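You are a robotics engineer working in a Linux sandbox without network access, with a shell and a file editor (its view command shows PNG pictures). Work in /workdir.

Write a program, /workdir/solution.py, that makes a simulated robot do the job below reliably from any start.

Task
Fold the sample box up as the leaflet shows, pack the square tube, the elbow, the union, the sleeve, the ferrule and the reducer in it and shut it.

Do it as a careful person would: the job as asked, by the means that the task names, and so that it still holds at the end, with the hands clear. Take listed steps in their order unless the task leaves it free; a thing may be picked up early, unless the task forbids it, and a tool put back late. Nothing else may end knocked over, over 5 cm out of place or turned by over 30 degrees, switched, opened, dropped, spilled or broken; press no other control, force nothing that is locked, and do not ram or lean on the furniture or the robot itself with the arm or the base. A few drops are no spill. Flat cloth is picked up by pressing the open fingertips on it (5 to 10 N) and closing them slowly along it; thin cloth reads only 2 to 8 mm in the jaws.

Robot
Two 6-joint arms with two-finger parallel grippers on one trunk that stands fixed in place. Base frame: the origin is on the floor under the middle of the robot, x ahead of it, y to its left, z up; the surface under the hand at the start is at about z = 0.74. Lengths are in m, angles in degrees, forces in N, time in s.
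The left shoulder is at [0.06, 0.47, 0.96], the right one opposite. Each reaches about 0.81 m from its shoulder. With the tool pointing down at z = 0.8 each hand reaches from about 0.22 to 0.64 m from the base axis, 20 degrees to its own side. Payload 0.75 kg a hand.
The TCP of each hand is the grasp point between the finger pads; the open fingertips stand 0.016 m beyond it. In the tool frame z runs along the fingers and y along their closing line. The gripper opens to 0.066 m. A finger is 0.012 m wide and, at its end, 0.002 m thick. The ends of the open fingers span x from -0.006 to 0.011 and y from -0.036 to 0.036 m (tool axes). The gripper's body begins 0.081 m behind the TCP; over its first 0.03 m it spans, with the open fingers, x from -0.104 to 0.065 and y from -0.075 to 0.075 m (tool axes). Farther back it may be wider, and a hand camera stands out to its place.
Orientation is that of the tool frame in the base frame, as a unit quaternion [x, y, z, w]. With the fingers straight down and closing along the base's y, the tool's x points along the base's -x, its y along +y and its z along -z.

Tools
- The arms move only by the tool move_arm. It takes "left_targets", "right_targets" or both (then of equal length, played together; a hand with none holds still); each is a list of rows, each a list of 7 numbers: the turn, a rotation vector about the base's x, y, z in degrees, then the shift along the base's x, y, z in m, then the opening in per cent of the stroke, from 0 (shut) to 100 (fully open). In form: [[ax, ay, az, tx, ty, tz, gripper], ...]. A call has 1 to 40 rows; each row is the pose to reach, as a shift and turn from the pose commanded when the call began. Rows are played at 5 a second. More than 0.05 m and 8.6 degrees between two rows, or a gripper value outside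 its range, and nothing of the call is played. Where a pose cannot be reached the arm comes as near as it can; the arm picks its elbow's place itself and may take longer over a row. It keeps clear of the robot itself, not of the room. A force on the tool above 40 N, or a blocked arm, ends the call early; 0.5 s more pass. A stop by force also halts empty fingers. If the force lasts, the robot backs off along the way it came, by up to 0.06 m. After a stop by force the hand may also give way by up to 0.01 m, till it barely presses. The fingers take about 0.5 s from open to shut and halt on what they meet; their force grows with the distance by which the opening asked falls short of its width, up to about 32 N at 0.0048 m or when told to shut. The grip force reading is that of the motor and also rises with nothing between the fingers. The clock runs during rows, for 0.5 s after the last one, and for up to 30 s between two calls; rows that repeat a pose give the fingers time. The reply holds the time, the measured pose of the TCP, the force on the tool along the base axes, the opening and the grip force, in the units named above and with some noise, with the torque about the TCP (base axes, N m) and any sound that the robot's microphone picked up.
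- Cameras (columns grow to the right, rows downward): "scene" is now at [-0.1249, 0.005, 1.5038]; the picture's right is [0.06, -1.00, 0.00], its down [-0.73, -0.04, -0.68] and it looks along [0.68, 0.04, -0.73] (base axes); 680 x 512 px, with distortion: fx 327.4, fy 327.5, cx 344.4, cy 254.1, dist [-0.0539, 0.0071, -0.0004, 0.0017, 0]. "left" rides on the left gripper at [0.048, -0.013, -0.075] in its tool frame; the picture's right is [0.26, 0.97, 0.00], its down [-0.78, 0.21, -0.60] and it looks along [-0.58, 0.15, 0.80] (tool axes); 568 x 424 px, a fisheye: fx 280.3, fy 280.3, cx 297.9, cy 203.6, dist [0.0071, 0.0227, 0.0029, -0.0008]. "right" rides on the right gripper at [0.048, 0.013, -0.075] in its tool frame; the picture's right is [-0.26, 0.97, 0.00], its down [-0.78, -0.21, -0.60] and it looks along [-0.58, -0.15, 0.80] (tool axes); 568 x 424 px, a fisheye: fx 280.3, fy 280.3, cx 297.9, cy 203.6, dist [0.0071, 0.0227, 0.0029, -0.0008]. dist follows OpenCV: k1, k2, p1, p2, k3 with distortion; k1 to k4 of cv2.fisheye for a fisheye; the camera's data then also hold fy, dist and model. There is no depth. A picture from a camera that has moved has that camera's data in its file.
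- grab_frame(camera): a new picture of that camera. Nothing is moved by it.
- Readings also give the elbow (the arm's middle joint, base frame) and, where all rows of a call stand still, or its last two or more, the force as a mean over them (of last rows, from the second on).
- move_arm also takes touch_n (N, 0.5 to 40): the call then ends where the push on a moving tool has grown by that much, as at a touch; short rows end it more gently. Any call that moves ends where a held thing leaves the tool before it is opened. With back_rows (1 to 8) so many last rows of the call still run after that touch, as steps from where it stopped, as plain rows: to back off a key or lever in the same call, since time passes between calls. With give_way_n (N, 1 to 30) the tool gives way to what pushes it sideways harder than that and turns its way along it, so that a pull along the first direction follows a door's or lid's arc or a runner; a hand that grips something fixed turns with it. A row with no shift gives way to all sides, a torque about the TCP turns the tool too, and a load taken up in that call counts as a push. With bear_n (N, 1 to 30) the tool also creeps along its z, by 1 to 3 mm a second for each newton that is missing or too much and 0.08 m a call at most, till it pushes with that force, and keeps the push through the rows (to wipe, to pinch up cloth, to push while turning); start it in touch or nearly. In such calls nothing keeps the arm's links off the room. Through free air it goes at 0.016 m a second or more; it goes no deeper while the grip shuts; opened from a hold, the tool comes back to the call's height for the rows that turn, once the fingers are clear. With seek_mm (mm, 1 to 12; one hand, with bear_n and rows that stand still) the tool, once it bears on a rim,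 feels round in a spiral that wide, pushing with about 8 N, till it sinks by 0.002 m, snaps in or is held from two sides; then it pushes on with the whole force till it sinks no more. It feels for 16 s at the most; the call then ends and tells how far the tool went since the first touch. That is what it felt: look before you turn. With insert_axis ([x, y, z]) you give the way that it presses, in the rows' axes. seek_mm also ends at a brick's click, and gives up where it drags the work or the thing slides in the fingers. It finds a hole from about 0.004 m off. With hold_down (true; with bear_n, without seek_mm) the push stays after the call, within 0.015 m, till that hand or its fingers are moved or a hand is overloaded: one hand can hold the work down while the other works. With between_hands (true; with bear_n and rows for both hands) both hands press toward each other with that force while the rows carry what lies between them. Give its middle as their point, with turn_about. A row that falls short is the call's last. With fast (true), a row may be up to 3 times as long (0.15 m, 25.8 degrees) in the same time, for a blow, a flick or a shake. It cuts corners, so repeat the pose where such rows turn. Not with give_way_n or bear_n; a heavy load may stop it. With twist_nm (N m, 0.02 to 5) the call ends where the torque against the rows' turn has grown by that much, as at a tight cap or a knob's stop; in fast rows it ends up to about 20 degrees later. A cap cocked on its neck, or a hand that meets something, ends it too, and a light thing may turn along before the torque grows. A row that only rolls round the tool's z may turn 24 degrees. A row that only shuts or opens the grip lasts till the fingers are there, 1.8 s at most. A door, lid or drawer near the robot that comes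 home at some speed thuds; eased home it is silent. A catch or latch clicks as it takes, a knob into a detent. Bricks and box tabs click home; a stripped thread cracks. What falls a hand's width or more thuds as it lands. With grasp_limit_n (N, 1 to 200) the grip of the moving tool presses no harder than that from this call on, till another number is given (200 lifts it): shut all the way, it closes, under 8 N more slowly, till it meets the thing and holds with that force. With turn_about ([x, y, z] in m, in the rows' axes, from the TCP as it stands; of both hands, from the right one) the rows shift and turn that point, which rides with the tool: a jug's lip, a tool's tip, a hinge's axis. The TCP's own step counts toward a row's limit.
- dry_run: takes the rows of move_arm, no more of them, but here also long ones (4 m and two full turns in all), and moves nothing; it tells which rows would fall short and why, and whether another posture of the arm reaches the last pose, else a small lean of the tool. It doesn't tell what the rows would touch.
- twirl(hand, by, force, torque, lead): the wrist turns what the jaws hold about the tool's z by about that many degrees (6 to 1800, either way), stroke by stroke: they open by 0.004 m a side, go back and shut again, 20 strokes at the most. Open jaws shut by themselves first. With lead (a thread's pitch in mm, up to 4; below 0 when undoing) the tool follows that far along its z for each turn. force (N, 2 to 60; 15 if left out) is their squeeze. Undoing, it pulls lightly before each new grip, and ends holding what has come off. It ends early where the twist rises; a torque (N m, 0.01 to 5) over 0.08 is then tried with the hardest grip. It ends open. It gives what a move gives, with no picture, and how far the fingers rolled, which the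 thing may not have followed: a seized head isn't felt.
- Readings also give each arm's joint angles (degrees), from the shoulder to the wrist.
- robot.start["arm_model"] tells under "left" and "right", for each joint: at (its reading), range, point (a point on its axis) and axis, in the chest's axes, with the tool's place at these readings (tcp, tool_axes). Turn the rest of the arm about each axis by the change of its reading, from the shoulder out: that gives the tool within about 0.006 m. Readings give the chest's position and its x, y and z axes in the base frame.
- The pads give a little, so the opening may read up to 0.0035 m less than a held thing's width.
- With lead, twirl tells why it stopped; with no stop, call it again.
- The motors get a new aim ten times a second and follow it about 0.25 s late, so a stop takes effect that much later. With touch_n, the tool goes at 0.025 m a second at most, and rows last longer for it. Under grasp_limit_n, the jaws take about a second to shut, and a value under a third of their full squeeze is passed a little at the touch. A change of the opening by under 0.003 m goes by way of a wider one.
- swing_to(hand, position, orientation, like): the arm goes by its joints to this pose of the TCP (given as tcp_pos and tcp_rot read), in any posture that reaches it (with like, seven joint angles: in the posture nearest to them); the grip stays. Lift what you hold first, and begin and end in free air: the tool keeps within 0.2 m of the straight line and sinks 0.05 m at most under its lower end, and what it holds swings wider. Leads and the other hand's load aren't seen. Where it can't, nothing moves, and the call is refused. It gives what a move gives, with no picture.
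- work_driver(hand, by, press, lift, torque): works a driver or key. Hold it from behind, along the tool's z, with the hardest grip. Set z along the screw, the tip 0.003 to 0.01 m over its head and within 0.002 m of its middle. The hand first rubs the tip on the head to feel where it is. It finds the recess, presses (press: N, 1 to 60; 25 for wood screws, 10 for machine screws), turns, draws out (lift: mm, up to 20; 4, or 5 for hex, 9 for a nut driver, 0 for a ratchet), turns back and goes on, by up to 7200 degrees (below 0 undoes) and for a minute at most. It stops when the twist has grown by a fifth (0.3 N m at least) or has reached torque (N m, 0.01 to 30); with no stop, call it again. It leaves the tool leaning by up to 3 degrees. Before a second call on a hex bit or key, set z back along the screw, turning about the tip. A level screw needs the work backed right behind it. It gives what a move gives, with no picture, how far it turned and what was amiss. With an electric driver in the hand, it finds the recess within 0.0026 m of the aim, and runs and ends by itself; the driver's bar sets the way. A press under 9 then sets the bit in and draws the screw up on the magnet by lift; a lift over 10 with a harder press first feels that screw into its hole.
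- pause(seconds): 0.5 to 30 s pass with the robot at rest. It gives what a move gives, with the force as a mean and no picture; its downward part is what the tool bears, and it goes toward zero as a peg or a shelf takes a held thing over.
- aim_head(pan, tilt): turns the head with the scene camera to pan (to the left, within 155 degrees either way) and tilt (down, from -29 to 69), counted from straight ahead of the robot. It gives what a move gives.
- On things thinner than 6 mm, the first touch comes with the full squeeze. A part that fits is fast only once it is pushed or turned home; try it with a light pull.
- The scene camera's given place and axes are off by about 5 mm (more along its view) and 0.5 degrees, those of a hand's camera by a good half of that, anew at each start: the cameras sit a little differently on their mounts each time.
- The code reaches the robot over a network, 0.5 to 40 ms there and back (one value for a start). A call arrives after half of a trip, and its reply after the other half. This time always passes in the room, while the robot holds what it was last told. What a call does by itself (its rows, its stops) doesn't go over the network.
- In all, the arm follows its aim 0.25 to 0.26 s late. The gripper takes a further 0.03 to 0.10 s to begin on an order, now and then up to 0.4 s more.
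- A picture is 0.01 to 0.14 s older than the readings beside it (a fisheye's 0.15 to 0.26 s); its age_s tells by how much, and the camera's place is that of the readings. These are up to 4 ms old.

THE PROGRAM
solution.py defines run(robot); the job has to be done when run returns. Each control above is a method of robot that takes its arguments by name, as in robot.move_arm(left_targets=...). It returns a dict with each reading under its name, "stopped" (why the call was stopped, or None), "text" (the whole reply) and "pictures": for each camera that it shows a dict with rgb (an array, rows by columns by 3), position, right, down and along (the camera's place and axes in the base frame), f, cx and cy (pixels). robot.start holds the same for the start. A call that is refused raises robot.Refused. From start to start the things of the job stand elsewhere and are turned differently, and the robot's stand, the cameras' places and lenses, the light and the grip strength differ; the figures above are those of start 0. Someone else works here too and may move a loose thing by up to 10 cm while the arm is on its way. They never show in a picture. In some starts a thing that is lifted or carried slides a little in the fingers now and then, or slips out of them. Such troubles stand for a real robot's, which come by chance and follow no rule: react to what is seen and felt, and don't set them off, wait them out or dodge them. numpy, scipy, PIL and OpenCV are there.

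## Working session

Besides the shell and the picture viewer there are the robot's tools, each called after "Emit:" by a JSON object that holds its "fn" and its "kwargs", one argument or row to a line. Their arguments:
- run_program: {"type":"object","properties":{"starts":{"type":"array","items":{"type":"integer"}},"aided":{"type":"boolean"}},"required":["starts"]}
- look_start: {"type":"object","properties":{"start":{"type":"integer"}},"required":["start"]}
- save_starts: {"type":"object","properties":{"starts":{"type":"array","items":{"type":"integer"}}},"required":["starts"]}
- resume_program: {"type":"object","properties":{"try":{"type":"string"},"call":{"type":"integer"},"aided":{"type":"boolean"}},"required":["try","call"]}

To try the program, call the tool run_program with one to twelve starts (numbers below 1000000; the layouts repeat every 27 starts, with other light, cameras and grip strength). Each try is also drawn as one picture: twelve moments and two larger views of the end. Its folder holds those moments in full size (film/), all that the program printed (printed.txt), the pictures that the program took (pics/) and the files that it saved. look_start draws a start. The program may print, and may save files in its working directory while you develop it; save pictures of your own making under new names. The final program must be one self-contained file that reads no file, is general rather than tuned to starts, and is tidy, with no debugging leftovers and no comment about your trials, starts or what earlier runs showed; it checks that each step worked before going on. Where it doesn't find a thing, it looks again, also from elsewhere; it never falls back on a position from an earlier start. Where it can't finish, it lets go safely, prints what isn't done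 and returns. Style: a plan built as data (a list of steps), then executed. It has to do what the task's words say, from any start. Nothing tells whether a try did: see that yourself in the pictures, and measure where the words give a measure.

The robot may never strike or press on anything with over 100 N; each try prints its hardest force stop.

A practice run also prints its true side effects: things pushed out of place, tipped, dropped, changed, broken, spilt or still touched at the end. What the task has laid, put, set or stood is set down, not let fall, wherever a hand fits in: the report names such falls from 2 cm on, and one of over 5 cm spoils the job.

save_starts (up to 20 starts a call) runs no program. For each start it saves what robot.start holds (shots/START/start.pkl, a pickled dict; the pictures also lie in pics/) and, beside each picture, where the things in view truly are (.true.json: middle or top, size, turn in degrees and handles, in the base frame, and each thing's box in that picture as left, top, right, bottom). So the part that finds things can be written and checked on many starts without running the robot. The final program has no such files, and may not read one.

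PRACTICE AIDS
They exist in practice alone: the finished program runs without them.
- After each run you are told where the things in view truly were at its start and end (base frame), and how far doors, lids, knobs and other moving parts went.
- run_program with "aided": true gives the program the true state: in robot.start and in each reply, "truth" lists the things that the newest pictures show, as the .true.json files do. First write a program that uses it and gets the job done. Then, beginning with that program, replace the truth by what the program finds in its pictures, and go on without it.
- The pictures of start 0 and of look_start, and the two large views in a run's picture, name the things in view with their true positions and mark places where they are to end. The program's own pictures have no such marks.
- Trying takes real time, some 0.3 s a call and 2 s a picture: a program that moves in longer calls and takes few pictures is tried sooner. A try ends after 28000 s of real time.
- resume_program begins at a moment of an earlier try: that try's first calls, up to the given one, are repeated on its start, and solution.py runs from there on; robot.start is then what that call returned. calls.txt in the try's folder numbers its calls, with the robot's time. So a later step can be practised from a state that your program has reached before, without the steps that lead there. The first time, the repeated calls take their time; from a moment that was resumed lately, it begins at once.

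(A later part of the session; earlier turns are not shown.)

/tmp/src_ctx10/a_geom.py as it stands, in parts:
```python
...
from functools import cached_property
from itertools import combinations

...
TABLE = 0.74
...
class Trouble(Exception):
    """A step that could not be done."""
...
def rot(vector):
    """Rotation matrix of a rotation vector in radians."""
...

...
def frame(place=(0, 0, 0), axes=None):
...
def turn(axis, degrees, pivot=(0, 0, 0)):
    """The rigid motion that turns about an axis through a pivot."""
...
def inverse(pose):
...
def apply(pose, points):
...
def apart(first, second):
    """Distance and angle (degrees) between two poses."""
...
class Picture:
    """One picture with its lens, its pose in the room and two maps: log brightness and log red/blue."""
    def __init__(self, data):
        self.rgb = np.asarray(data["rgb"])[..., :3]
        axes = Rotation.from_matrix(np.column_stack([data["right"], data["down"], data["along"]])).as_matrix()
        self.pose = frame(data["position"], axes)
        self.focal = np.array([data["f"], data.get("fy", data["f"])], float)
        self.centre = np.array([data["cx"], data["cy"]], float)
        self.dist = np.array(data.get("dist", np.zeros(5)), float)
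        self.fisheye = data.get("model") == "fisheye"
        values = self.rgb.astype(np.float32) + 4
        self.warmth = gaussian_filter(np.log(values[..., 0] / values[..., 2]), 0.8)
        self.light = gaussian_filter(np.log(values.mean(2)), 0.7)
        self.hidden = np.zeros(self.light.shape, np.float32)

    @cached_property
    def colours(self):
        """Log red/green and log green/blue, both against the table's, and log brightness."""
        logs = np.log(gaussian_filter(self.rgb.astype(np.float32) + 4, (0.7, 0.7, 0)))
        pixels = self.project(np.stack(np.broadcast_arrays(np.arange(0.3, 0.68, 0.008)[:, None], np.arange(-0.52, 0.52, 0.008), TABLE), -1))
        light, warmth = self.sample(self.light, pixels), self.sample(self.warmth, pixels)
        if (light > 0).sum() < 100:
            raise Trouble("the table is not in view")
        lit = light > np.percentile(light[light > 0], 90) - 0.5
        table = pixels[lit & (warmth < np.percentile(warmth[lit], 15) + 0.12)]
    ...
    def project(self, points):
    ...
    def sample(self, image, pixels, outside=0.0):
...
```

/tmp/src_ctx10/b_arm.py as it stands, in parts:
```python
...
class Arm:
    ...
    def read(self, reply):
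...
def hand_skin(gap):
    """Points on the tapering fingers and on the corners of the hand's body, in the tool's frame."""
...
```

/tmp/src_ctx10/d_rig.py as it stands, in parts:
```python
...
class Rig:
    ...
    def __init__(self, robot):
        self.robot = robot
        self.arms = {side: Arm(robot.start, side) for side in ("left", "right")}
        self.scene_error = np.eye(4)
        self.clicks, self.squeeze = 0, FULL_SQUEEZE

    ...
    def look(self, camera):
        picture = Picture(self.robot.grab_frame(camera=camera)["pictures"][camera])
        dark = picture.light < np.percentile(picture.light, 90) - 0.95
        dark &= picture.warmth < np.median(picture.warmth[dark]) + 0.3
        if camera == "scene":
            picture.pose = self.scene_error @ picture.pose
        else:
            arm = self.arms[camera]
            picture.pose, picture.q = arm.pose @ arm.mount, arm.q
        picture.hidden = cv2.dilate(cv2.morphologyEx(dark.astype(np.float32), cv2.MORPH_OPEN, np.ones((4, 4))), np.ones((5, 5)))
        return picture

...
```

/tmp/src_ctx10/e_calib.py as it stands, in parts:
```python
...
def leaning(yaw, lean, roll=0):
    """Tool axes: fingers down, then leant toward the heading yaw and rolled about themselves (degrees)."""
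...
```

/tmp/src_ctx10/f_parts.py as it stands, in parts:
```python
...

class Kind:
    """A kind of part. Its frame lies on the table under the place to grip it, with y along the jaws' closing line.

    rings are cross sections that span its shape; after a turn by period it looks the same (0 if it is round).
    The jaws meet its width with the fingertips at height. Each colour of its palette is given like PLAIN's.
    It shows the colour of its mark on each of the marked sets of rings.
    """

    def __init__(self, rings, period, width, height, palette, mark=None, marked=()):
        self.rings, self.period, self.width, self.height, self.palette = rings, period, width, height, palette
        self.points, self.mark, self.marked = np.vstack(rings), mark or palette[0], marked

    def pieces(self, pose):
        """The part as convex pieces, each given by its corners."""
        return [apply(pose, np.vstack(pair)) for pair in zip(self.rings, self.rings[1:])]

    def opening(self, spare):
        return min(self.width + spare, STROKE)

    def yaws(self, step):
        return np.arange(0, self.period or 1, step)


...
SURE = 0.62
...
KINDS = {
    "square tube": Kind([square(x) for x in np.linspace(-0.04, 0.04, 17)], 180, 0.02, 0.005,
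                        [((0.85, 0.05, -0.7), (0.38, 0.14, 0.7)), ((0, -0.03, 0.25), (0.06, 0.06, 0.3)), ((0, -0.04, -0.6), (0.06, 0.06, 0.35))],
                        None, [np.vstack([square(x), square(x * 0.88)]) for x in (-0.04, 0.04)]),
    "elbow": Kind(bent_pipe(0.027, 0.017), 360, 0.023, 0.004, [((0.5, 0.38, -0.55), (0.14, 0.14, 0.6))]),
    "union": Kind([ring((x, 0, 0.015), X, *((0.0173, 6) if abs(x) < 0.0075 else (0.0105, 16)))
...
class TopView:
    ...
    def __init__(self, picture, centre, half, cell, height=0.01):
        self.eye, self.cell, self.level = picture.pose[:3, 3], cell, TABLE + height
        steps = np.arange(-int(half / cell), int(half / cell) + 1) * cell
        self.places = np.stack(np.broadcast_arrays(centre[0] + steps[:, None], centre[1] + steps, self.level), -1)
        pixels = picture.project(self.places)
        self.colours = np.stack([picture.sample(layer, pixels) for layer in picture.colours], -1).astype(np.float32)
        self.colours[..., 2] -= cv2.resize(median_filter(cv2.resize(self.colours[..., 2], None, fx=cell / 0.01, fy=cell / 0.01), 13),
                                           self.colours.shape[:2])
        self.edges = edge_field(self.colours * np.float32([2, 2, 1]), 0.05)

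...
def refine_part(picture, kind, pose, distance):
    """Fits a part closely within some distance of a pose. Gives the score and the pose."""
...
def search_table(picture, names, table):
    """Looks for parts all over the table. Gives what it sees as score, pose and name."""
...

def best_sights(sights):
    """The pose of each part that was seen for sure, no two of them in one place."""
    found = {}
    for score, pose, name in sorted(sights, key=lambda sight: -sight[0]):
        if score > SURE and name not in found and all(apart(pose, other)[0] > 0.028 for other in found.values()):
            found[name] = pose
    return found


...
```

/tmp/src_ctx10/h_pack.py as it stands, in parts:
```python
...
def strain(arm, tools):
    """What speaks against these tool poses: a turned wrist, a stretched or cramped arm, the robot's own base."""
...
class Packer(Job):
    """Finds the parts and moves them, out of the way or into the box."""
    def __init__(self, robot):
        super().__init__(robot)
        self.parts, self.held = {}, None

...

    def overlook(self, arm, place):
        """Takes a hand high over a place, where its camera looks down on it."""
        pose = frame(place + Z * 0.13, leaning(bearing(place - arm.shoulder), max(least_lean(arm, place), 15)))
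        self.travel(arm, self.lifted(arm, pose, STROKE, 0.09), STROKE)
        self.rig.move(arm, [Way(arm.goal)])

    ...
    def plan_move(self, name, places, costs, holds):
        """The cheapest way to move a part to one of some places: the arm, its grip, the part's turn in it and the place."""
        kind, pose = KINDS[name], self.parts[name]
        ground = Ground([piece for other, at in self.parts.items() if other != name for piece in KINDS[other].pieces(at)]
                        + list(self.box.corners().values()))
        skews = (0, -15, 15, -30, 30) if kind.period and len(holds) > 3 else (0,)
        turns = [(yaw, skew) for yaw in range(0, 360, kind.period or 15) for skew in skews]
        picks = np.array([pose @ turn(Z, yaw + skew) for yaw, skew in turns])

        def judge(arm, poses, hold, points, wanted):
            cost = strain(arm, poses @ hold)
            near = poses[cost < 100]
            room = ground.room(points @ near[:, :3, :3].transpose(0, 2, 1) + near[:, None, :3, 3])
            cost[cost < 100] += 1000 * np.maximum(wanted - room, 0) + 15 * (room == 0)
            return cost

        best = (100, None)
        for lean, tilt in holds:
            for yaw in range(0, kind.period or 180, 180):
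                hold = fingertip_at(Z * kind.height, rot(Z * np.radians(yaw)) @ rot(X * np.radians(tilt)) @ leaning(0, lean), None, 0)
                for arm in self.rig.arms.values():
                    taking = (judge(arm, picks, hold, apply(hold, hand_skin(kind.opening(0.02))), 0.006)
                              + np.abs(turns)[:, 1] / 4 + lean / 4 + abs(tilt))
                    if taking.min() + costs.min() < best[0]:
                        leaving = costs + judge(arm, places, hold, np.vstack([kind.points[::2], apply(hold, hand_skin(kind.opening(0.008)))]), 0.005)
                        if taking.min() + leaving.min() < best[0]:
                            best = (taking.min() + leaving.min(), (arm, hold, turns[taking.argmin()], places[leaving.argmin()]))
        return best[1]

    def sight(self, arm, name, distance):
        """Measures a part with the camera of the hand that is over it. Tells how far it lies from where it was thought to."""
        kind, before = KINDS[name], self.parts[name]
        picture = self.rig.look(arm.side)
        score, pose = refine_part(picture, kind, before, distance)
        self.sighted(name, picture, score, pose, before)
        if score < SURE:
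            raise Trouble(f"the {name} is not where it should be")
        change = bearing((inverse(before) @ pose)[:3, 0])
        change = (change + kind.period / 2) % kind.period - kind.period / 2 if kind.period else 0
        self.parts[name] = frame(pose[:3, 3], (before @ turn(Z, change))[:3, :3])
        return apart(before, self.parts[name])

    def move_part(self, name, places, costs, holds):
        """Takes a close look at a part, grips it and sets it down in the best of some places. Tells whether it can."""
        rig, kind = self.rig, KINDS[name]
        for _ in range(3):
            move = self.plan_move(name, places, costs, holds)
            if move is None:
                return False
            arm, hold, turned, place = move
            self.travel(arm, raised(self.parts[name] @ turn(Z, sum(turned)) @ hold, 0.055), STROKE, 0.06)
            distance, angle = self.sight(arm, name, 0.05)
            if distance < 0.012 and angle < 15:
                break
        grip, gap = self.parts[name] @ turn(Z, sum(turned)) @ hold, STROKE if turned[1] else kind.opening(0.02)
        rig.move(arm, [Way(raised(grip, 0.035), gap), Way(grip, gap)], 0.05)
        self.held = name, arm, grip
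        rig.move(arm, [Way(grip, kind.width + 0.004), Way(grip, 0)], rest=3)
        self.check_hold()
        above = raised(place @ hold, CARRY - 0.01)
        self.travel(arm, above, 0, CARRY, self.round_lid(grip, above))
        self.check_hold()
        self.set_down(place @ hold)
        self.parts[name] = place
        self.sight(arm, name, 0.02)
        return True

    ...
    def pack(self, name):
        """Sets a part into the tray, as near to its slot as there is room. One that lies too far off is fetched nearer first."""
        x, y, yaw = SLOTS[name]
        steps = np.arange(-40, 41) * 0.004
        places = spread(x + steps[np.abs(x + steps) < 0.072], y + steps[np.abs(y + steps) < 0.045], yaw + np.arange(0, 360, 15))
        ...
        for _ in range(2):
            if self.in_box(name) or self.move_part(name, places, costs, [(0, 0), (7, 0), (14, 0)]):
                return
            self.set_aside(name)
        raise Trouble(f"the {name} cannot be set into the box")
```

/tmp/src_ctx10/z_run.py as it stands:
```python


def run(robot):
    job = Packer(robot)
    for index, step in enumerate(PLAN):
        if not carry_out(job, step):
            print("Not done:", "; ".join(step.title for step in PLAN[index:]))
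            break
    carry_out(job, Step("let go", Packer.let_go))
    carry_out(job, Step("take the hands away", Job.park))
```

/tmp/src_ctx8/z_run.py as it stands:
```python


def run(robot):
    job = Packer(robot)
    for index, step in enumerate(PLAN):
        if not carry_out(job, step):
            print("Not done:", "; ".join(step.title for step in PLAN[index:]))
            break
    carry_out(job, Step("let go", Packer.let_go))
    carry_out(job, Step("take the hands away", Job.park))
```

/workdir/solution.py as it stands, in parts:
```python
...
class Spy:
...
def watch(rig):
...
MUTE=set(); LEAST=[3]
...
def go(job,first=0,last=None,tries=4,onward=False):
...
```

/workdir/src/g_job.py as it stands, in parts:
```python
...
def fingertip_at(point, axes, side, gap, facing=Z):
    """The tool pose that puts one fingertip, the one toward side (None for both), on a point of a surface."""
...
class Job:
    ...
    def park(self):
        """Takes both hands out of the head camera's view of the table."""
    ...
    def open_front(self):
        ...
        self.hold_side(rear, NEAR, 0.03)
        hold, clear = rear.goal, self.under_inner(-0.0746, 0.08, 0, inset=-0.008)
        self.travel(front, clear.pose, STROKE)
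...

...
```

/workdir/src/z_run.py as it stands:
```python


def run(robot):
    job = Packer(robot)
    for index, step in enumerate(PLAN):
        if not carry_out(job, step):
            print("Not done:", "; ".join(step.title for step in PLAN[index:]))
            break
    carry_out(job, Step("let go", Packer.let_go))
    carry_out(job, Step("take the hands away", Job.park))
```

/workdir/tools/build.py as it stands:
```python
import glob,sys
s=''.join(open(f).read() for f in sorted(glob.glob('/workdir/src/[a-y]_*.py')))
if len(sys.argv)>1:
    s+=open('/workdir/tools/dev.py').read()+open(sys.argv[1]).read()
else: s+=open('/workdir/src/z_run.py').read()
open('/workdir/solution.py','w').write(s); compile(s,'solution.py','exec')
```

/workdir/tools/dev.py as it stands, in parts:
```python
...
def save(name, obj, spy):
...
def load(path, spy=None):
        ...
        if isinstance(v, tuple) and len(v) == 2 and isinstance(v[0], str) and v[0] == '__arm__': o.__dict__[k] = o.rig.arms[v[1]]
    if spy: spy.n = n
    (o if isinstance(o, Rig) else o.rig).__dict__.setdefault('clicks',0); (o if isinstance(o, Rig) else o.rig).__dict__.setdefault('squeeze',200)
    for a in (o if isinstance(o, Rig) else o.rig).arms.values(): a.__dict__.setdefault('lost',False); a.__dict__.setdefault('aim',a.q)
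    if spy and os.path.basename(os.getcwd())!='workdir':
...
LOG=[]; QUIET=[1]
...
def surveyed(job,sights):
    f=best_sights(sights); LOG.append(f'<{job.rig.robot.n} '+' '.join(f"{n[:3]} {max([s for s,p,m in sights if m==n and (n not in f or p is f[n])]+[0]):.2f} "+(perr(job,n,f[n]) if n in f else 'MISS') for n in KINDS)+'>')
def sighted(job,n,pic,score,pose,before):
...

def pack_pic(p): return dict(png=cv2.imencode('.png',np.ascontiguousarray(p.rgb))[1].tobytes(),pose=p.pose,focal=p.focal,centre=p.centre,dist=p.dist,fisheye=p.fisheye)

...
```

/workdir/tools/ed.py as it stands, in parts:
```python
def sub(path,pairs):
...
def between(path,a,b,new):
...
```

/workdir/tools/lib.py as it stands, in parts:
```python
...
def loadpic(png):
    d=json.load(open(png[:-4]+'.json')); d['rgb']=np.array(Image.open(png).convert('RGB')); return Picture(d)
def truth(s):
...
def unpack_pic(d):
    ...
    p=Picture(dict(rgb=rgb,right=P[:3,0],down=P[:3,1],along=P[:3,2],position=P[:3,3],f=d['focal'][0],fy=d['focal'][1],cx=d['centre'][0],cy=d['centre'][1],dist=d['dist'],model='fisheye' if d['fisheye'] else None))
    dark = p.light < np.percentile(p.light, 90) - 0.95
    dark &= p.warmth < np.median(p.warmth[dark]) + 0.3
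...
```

View /tmp/a.png

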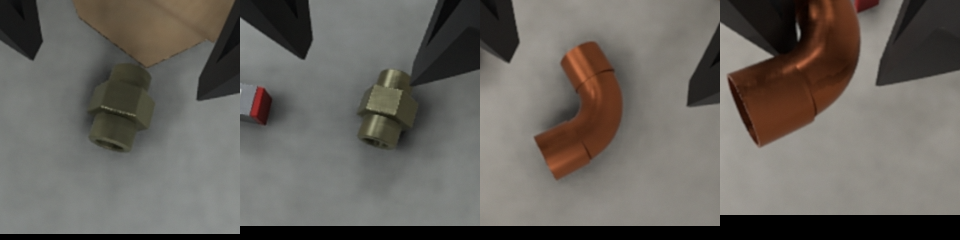

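```bash
cd /workdir; ls runs/064_start2/pics | sed -n '1,200p' | tr '\n' ' ' | cut -c1-900; python3 - <<'EOF'
from PIL import Image
import glob
fs=sorted(glob.glob('/workdir/runs/064_start2/pics/*left.png'))+sorted(glob.glob('/workdir/runs/064_start2/pics/*right.png'))
print(len(fs))
exec(open('/workdir/tools/lib.py').read())
a=unpack_pic(pickle.load(open('/workdir/runs/064_start2/part047.pkl','rb'))['pic']).rgb
V=pickle.load(open('/workdir/runs/064_start2/view051.pkl','rb'))
b=[unpack_pic(p).rgb for p in V['pics']]
Image.fromarray(np.hstack([a[::-1,::-1],b[1][::-1,::-1]])).save('/tmp/a.png')
print(V['hands'])
EOF
```

```text
000_left.json 000_left.png 000_right.json 000_right.png 000_scene.json 000_scene.png 004_scene.json 004_scene.png 006_left.json 006_left.png 007_right.json 007_right.png 010_left.json 010_left.png 011_right.json 011_right.png 013_left.json 013_left.png 014_right.json 014_right.png 016_left.json 016_left.png 017_right.json 017_right.png 020_left.json 020_left.png 021_right.json 021_right.png 023_left.json 023_left.png 024_right.json 024_right.png 026_left.json 026_left.png 027_right.json 027_right.png 030_scene.json 030_scene.png 033_scene.json 033_scene.png 036_right.json 036_right.png 045_right.json 045_right.png 047_left.json 047_left.png 057_left.json 057_left.png 060_scene.json 060_scene.png 061_left.json 061_left.png 062_right.json 062_right.png 065_scene.json 065_scene.png 069_left.json 069_left.png 077_right.json 077_right.png 081_left.json 081_left.png 085_right.json 085_right.pn
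30
[(array([[ 0.0931,  0.9956, -0.0098,  0.4047],
       [ 0.9919, -0.0936, -0.0857,  0.1824],
       [-0.0863, -0.0017, -0.9963,  0.8912],
       [ 0.    ,  0.    ,  0.    ,  1.    ]]), 0.0661), (array([[-0.1185, -0.9929,  0.0087,  0.3577],
       [-0.989 ,  0.1188,  0.0877, -0.1741],
       [-0.0881,  0.0018, -0.9961,  0.8912],
       [ 0.    ,  0.    ,  0.    ,  1.    ]]), 0.066)]
```

View /tmp/a.png

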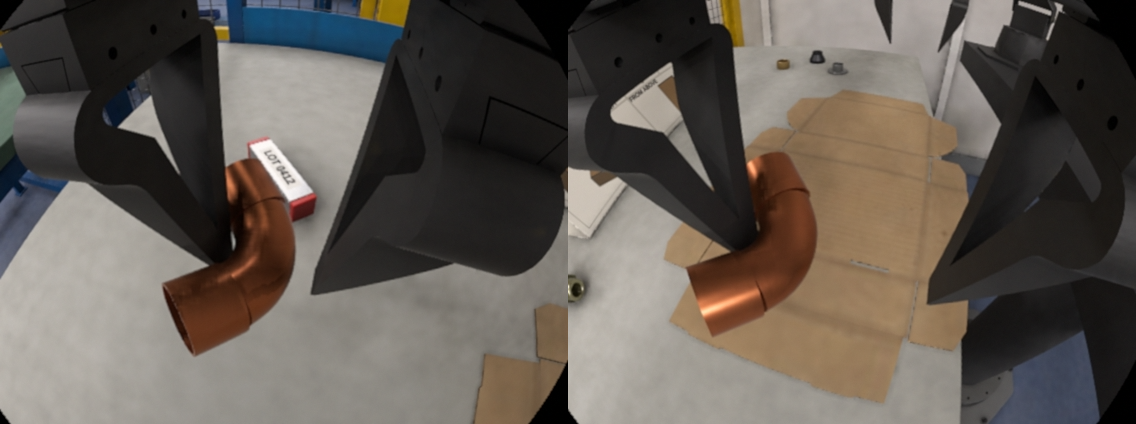

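```bash
cd /workdir; cat > /tmp/v8.py <<'EOF'
exec(open('/workdir/tools/lib.py').read())
for r in sys.argv[1:]:
    out={0:[],1:[],2:[]}
    for f in sorted(glob.glob(f'/workdir/runs/{r}/view*.pkl'))[::3]:
        V=pickle.load(open(f,'rb'))
        for i,q in enumerate(V['pics']):
            p=unpack_pic(q); logs=np.log(gaussian_filter(p.rgb.astype(np.float32)+4,(.7,.7,0)))
            out[i].append([round(float((logs[...,k]-logs[...,k+1]-p.colours[k])[100,100]),3) for k in (0,1)])
    for i in out: print(r,i,out[i])
EOF
python3 /tmp/v8.py 063_start7 078_start10; grep -n "colours\|\.brown" src/*.py | cut -c1-140
```

```text
063_start7 0 [[0.063, 0.088], [0.062, 0.087], [0.062, 0.088], [0.062, 0.087], [0.062, 0.087], [0.063, 0.088], [0.062, 0.087], [0.063, 0.088], [0.062, 0.087], [0.062, 0.087]]
063_start7 1 [[0.036, 0.063], [0.037, 0.063], [0.036, 0.063], [0.036, 0.065], [0.036, 0.065], [0.037, 0.064], [0.036, 0.066], [0.037, 0.064], [0.038, 0.068], [0.036, 0.064]]
063_start7 2 [[-0.003, 0.04], [-0.003, 0.04], [-0.002, 0.041], [-0.003, 0.04], [-0.002, 0.041], [-0.002, 0.043], [-0.002, 0.042], [-0.0, 0.047], [-0.001, 0.042], [-0.004, 0.04]]
078_start10 0 [[0.031, 0.093], [0.031, 0.094], [0.032, 0.093], [0.032, 0.093], [0.032, 0.093], [0.032, 0.093], [0.032, 0.094]]
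078_start10 1 [[0.017, 0.093], [0.018, 0.094], [0.017, 0.095], [0.017, 0.095], [0.024, 0.097], [0.016, 0.092], [0.017, 0.094]]
078_start10 2 [[0.017, 0.087], [0.017, 0.09], [0.018, 0.091], [0.017, 0.09], [0.018, 0.094], [0.016, 0.09], [0.016, 0.09]]
src/a_geom.py:117:    def colours(self):
src/a_geom.py:131:        return np.clip((self.colours[0] + self.colours[1] - 0.23) / 0.12, -1, 1) * (1 - self.hidden)
src/c_box.py:208:    brown = picture.sample(picture.brown, picture.project(np.stack([xs, ys, np.full_like(xs, TABLE)], -1)))
src/f_parts.py:85:    """A square of a picture laid out as seen from above, with its colours taken against those of the table."""
src/f_parts.py:92:        self.colours = np.stack([picture.sample(layer, pixels) for layer in picture.colours], -1).astype(np.float32)
src/f_parts.py:93:        self.colours[..., 2] -= cv2.resize(median_filter(cv2.resize(self.colours[..., 2], None, fx=cell / 0.01, fy=cell / 
src/f_parts.py:94:                                           self.colours.shape[:2])
src/f_parts.py:95:        self.edges = edge_field(self.colours * np.float32([2, 2, 1]), 0.05)
src/f_parts.py:98:        return np.max([np.exp(-0.5 * (((self.colours - colour) / stray) ** 2).sum(-1)) for colour, stray in palette], 0)
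src/f_track.py:43:        brown = picture.brown[::2, ::2]
```

```bash
cd /workdir; cat > /tmp/e2.py <<'EOF'
exec(open('/workdir/tools/ed.py').read())
between('/workdir/src/a_geom.py','''    @cached_property
    def colours(self):''','''    @cached_property
    def brown(self):''','''    def table_cast(self):
        """What colours gives on the table, which is the brightest and least brown of what lies at its height."""
        pixels = self.project(np.stack(np.broadcast_arrays(np.arange(0.3, 0.68, 0.008)[:, None], np.arange(-0.52, 0.52, 0.008), TABLE), -1))
        light, warmth = self.sample(self.light, pixels), self.sample(self.warmth, pixels)
        if (light > 0).sum() < 100:
            raise Trouble("the table is not in view")
        lit = light > np.percentile(light[light > 0], 90) - 0.5
        table = pixels[lit & (warmth < np.percentile(warmth[lit], 15) + 0.12)]
        return [np.median(self.sample(layer, table)) for layer in self.ratios]

    @cached_property
    def ratios(self):
        logs = np.log(gaussian_filter(self.rgb.astype(np.float32) + 4, (0.7, 0.7, 0)))
        return logs[..., 0] - logs[..., 1], logs[..., 1] - logs[..., 2]

    @cached_property
    def colours(self):
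        """Log red/green and log green/blue, both against the table's, and log brightness."""
        return [layer - cast for layer, cast in zip(self.ratios, self.cast)] + [self.light]

''')
sub('/workdir/src/a_geom.py',[('self.hidden = np.zeros(self.light.shape, np.float32)','self.hidden, self.cast = np.zeros(self.light.shape, np.float32), (0.0, 0.0)'),
('"""What colours gives on the table, which is the brightest and least brown of what lies at its height."""','"""The colour ratios of the table, which is the bright and least brown part of what lies at its height."""')])
sub('/workdir/src/d_rig.py',[('''        picture.hidden = cv2.dilate(''','''        if camera not in self.casts:
            self.casts[camera] = picture.table_cast()
        picture.cast = self.casts[camera]
        picture.hidden = cv2.dilate('''),('        self.scene_error = np.eye(4)\n        self.clicks','        self.scene_error, self.casts = np.eye(4), {}\n        self.clicks')])
sub('/workdir/src/f_parts.py',[('''        self.colours[..., 2] -= cv2.resize(median_filter(cv2.resize(self.colours[..., 2], None, fx=cell / 0.01, fy=cell / 0.01), 13),
                                           self.colours.shape[:2])
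''','''        light, shown = self.colours[..., 2], picture.sample(picture.hidden, pixels, 1.0) < 0.5
        ground = np.where(shown, light, np.median(light[shown]) if shown.any() else 0).astype(np.float32)
        light -= cv2.resize(median_filter(cv2.resize(ground, None, fx=cell / 0.01, fy=cell / 0.01), 13), light.shape)
''')])
sub('/workdir/tools/lib.py',[("    dark = p.light <","    p.cast=d.get('cast') or p.table_cast()\n    dark = p.light <"),("return Picture(d)","p=Picture(d); p.cast=p.table_cast(); return p")])
sub('/workdir/tools/dev.py',[("fisheye=p.fisheye)","fisheye=p.fisheye,cast=p.cast)"),("__dict__.setdefault('squeeze',200)","__dict__.setdefault('squeeze',200); (o if isinstance(o, Rig) else o.rig).__dict__.setdefault('casts',{})")])
EOF
cat > /tmp/v9.py <<'EOF'
exec(open('/workdir/tools/lib.py').read())
out=[]
for f in sorted(glob.glob('/workdir/runs/063_start7/part*.pkl')+glob.glob('/workdir/runs/061*/part*.pkl')):
    d=pickle.load(open(f,'rb')); n=d['name']
    if f.endswith('part567.pkl'): d['pic']['cast']=[0.036,0.064] if d['pic']['pose'][1,3]>99 else None
    p=unpack_pic(d['pic'])
    if f.endswith('part567.pkl') and hasattr(p,'cast'): p.cast=(.02,.05)
    out.append(f"{n[:3]}{refine_part(p,KINDS[n],d['before'],.02)[0]:.2f}")
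print(*out)
EOF
python3 /tmp/v9.py; python3 /tmp/e2.py; python3 /tmp/v9.py
```

```text
red1.49 red1.54 uni1.63 uni1.29 elb1.57 elb1.48 sle1.14 sle1.28 fer1.14 fer1.09 squ0.09 squ0.92 squ0.92 red1.45 red1.50 sle1.28 sle1.31 red1.44 red1.58 elb1.58 elb1.40 fer1.22 fer1.33 sle1.12 sle1.26 uni1.43 uni1.62 fer1.23 fer1.34 sle1.13 sle1.26 uni1.44 uni1.62 squ0.92 squ0.55 elb1.58 elb0.57 uni1.56 uni0.59
red1.48 red1.52 uni1.58 uni1.29 elb1.55 elb1.47 sle1.14 sle1.27 fer1.12 fer1.08 squ0.19 squ0.91 squ0.95 red1.42 red1.51 sle1.27 sle1.29 red1.46 red1.59 elb1.55 elb1.42 fer1.24 fer1.31 sle1.12 sle1.25 uni1.41 uni1.61 fer1.25 fer1.33 sle1.12 sle1.26 uni1.43 uni1.60 squ0.94 squ0.93 elb1.57 elb0.68 uni1.55 uni0.68
```

```bash
cd /workdir; cat > /tmp/e3.py <<'EOF'
exec(open('/workdir/tools/ed.py').read())
sub('/workdir/src/f_parts.py',[('''class Kind:
    """A kind of part. Its frame lies on the table under the place to grip it, with y along the jaws' closing line.
''','''class Grip:
    """A place to grip a part, with y along the jaws' closing line: how far the hand may lean there, by which angles
    the closing jaws may turn the part, and what speaks against it."""

    def __init__(self, x=0.0, y=0.0, yaw=0.0, lean=45, skews=(0,), cost=0.0):
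        self.pose, self.lean, self.skews, self.cost = frame((x, y, 0)) @ turn(Z, yaw), lean, skews, cost


SKEWS = (0, -15, 15, -30, 30)
# The elbow is best taken by a straight end: in its bend a finger can get wedged.
ELBOW_GRIPS = ([Grip(0.024 * end, 0.013, 90 - 45 * end + yaw, lean) for end in (-1, 1) for yaw, lean in ((180, 45), (0, 15))]
               + [Grip(yaw=yaw, skews=SKEWS, cost=25) for yaw in (0, 180)])


class Kind:
    """A kind of part. Its frame lies on the table under its middle.
'''),
('palette, mark=None, marked=()):','palette, mark=None, marked=(), grips=None):'),
('mark or palette[0], marked\n','mark or palette[0], marked\n        self.grips = grips or [Grip(skews=SKEWS if period else (0,))]\n'),
('0.023, 0.004, [((0.5, 0.38, -0.55), (0.14, 0.14, 0.6))]),','0.024, 0.004, [((0.5, 0.38, -0.55), (0.14, 0.14, 0.6))], grips=ELBOW_GRIPS),'),
('''    """The pose of each part that was seen for sure, no two of them in one place."""
    found = {}
''','''    """The pose of each part that was seen for sure, no two of them in one place."""
    found = dict(known)
'''),('def best_sights(sights):','def best_sights(sights, known=()):')])
between('/workdir/src/h_pack.py','''        skews = (0, -15''','''    def sight(self''','''
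        def judge(arm, poses, hold, points, wanted):
            cost = strain(arm, poses @ hold)
            near = poses[cost < 100]
            room = ground.room(points @ near[:, :3, :3].transpose(0, 2, 1) + near[:, None, :3, 3])
            cost[cost < 100] += 1000 * np.maximum(wanted - room, 0) + 15 * (room == 0)
            return cost

        best = (100, None)
        for (lean, tilt), grip, arm in product(holds, kind.grips, self.rig.arms.values()):
            hold = grip.pose @ fingertip_at(Z * kind.height, rot(X * np.radians(tilt)) @ leaning(0, lean), None, 0)
            turns = list(product(range(0, 360, kind.period or 15), grip.skews if len(holds) > 3 else (0,)))
            picks = np.array([pose @ turn(Z, sum(turned)) for turned in turns])
            taking = (judge(arm, picks, hold, apply(hold, hand_skin(kind.opening(0.02))), 0.006)
                      + np.abs(turns)[:, 1] / 4 + lean / 4 + abs(tilt) + grip.cost)
            if lean <= grip.lean and taking.min() + costs.min() < best[0]:
                leaving = costs + judge(arm, places, hold, np.vstack([kind.points[::2], apply(hold, hand_skin(kind.opening(0.008)))]), 0.005)
                if taking.min() + leaving.min() < best[0]:
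                    best = (taking.min() + leaving.min(), (arm, hold, turns[taking.argmin()], places[leaving.argmin()]))
        return best[1]

''')
between('/workdir/src/h_pack.py','''        self.parts, self.held = {}, None''','''    def overlook(self''','''        self.parts, self.packed, self.missed, self.held = {}, {}, [], None

    def survey(self):
        """Finds the parts that are not packed yet with the head camera. For those that it misses, the hands look from above."""
        def search(camera):
            return [(score + 0.1 * (name in self.parts and apart(pose, self.parts[name])[0] < 0.02)
                     - 0.25 * sum(other == name and apart(pose, at)[0] < 0.02 for other, at in self.missed), pose, name)
                    for score, pose, name in search_table(self.rig.look(camera), KINDS.keys() - self.packed.keys(), self.table)]

        self.park()
        sights = search("scene")
        for x, y in ((self.box.pose[0, 3], 0), (0.4, 0.4), (0.58, 0.35), (0.52, 0.12)):
            for arm in self.rig.arms.values():
                if len(best_sights(sights, self.packed)) < len(KINDS):
                    self.overlook(arm, np.array([x, y * arm.sign or self.box.pose[1, 3], TABLE]))
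                    sights += search(arm.side)
        found = best_sights(sights, self.packed)
        self.parts |= found
        self.surveyed(sights)
        if len(found) < len(KINDS):
            raise Trouble("not found: " + ", ".join(name for name in KINDS if name not in found))

''')
sub('/workdir/src/h_pack.py',[('def sight(self, arm, name, distance):','def sight(self, arm, name, distance, least=SURE):'),
('''        if score < SURE:
''','''        if score < least:
            self.missed.append((name, before))
'''),('self.sight(arm, name, 0.02)','self.sight(arm, name, 0.02, 0.35)'),
('''[(0, 0), (7, 0), (14, 0)]):
                return
''','''[(0, 0), (7, 0), (14, 0)]):
                self.packed[name] = self.parts[name]
                return
''')])
sub('/workdir/src/a_geom.py',[('import combinations','import combinations, product')])
sub('/workdir/tools/dev.py',[("f=best_sights(sights); LOG","f=best_sights(sights,job.packed); LOG"),("else 'MISS') for n in KINDS)","else 'MISS') for n in KINDS if n not in job.packed)"),("    if spy: spy.n = n\n","    if spy: spy.n = n\n    o.__dict__.setdefault('packed',{}); o.__dict__.setdefault('missed',[])\n")])
sub('/workdir/src/g_job.py',[('inset=-0.008','inset=-0.006')])
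EOF
python3 /tmp/e3.py; ls /tmp/*.py | tr '\n' ' '; cat > /tmp/p6.py <<'EOF'
exec(open('/workdir/tools/lib.py').read()); exec(open('/workdir/tools/dev.py').read())
import time
job=load('/workdir/runs/063_start7/s16_558.pkl'); rig=job.rig
rng=np.random.default_rng(0)
base=dict(job.parts)
def fake(self,name,places,costs,holds):
    t=time.time(); m=self.plan_move(name,places,costs,holds)
    if m is None: print(name[:3],'NONE',end='; '); return False
    arm,hold,turned,place=m; self.parts[name]=place
    l=apply(inverse(self.box.pose),place[:3,3])
    print(name[:3],arm.side[0],(hold[:2,3]*1000).round().astype(int).tolist() if name=='elbow' else '',round(np.degrees(np.arccos(-hold[2,2]))),(l[:2]*1000).round().astype(int).tolist(),f'{time.time()-t:.1f}s',end='; '); return True
Packer.move_part=fake
for k in range(8):
    job.parts={n:p@turn(Z,rng.uniform(0,360)) for n,p in base.items()}; job.packed={}
    for n in KINDS: job.pack(n)
    print()
EOF
python3 /tmp/p6.py
```

```text
/tmp/e.py /tmp/e1.py /tmp/e2.py /tmp/e3.py /tmp/ed1.py /tmp/f.py /tmp/f1.py /tmp/g1.py /tmp/h1.py /tmp/p.py /tmp/p2.py /tmp/p3.py /tmp/p4.py /tmp/p5.py /tmp/p6.py /tmp/s2.py /tmp/t.py /tmp/t1.py /tmp/t2.py /tmp/t3.py /tmp/t4.py /tmp/t5.py /tmp/v1.py /tmp/v2.py /tmp/v3.py /tmp/v4.py /tmp/v5.py /tmp/v6.py /tmp/v7.py /tmp/v8.py /tmp/v9.py squ l  0 [47, -20] 0.3s; elb l [-26, 15] 0 [-10, -11] 1.1s; uni l  0 [-58, -19] 0.3s; sle r  0 [-10, 32] 0.6s; fer r  0 [-58, 30] 0.2s; red r  0 [46, 33] 0.5s; 
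squ l  0 [47, -20] 0.1s; elb l [22, 11] 0 [-14, -11] 1.0s; uni l  0 [-58, -19] 0.3s; sle r  0 [-10, 28] 0.3s; fer r  0 [-58, 30] 0.2s; red r  0 [46, 33] 0.3s; 
squ l  0 [47, -20] 0.1s; elb l [-26, 15] 0 [-10, -11] 1.0s; uni l  0 [-58, -19] 0.3s; sle r  0 [-10, 32] 0.7s; fer r  0 [-58, 30] 0.2s; red r  0 [46, 33] 0.6s; 
squ l  0 [47, -20] 0.1s; elb l [-26, 15] 0 [-10, -11] 1.0s; uni l  0 [-58, -19] 0.2s; sle r  0 [-10, 32] 0.5s; fer r  0 [-58, 30] 0.2s; red r  0 [46, 33] 0.4s; 
squ l  0 [47, -20] 0.1s; elb l [-26, 15] 0 [-10, -11] 0.9s; uni l  0 [-58, -19] 0.2s; sle r  0 [-10, 32] 0.6s; fer r  0 [-58, 30] 0.2s; red r  0 [46, 33] 0.5s; 
squ l  0 [47, -20] 0.1s; elb l [22, 11] 0 [-14, -11] 1.2s; uni l  0 [-58, -19] 0.2s; sle r  0 [-10, 28] 0.4s; fer r  0 [-58, 30] 0.2s; red r  0 [46, 33] 0.2s; 
squ l  0 [47, -20] 0.2s; elb l [-26, 15] 0 [-10, -11] 1.2s; uni l  0 [-58, -19] 0.2s; sle r  0 [-10, 32] 0.5s; fer r  0 [-58, 30] 0.2s; red r  0 [46, 33] 0.4s; 
squ l  0 [47, -20] 0.1s; elb l [22, 11] 0 [-14, -11] 1.3s; uni l  0 [-58, -19] 0.3s; sle r  0 [-10, 28] 0.3s; fer r  0 [-58, 30] 0.2s; red r  0 [46, 33] 0.3s; 
```

```bash
cd /workdir; cat > exp/full.py <<'EOF'
def run(robot):
    spy=Spy(robot); job=Packer(spy); watch(job.rig)
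    MUTE.update('l r Rbe Lbe Rfe Lfe Rside Lside'.split())
    go(job,tries=2)
EOF
python3 tools/build.py exp/full.py; python3 -c "import ast;ast.parse(open('/workdir/solution.py').read())"
```

```text
(no output)
```

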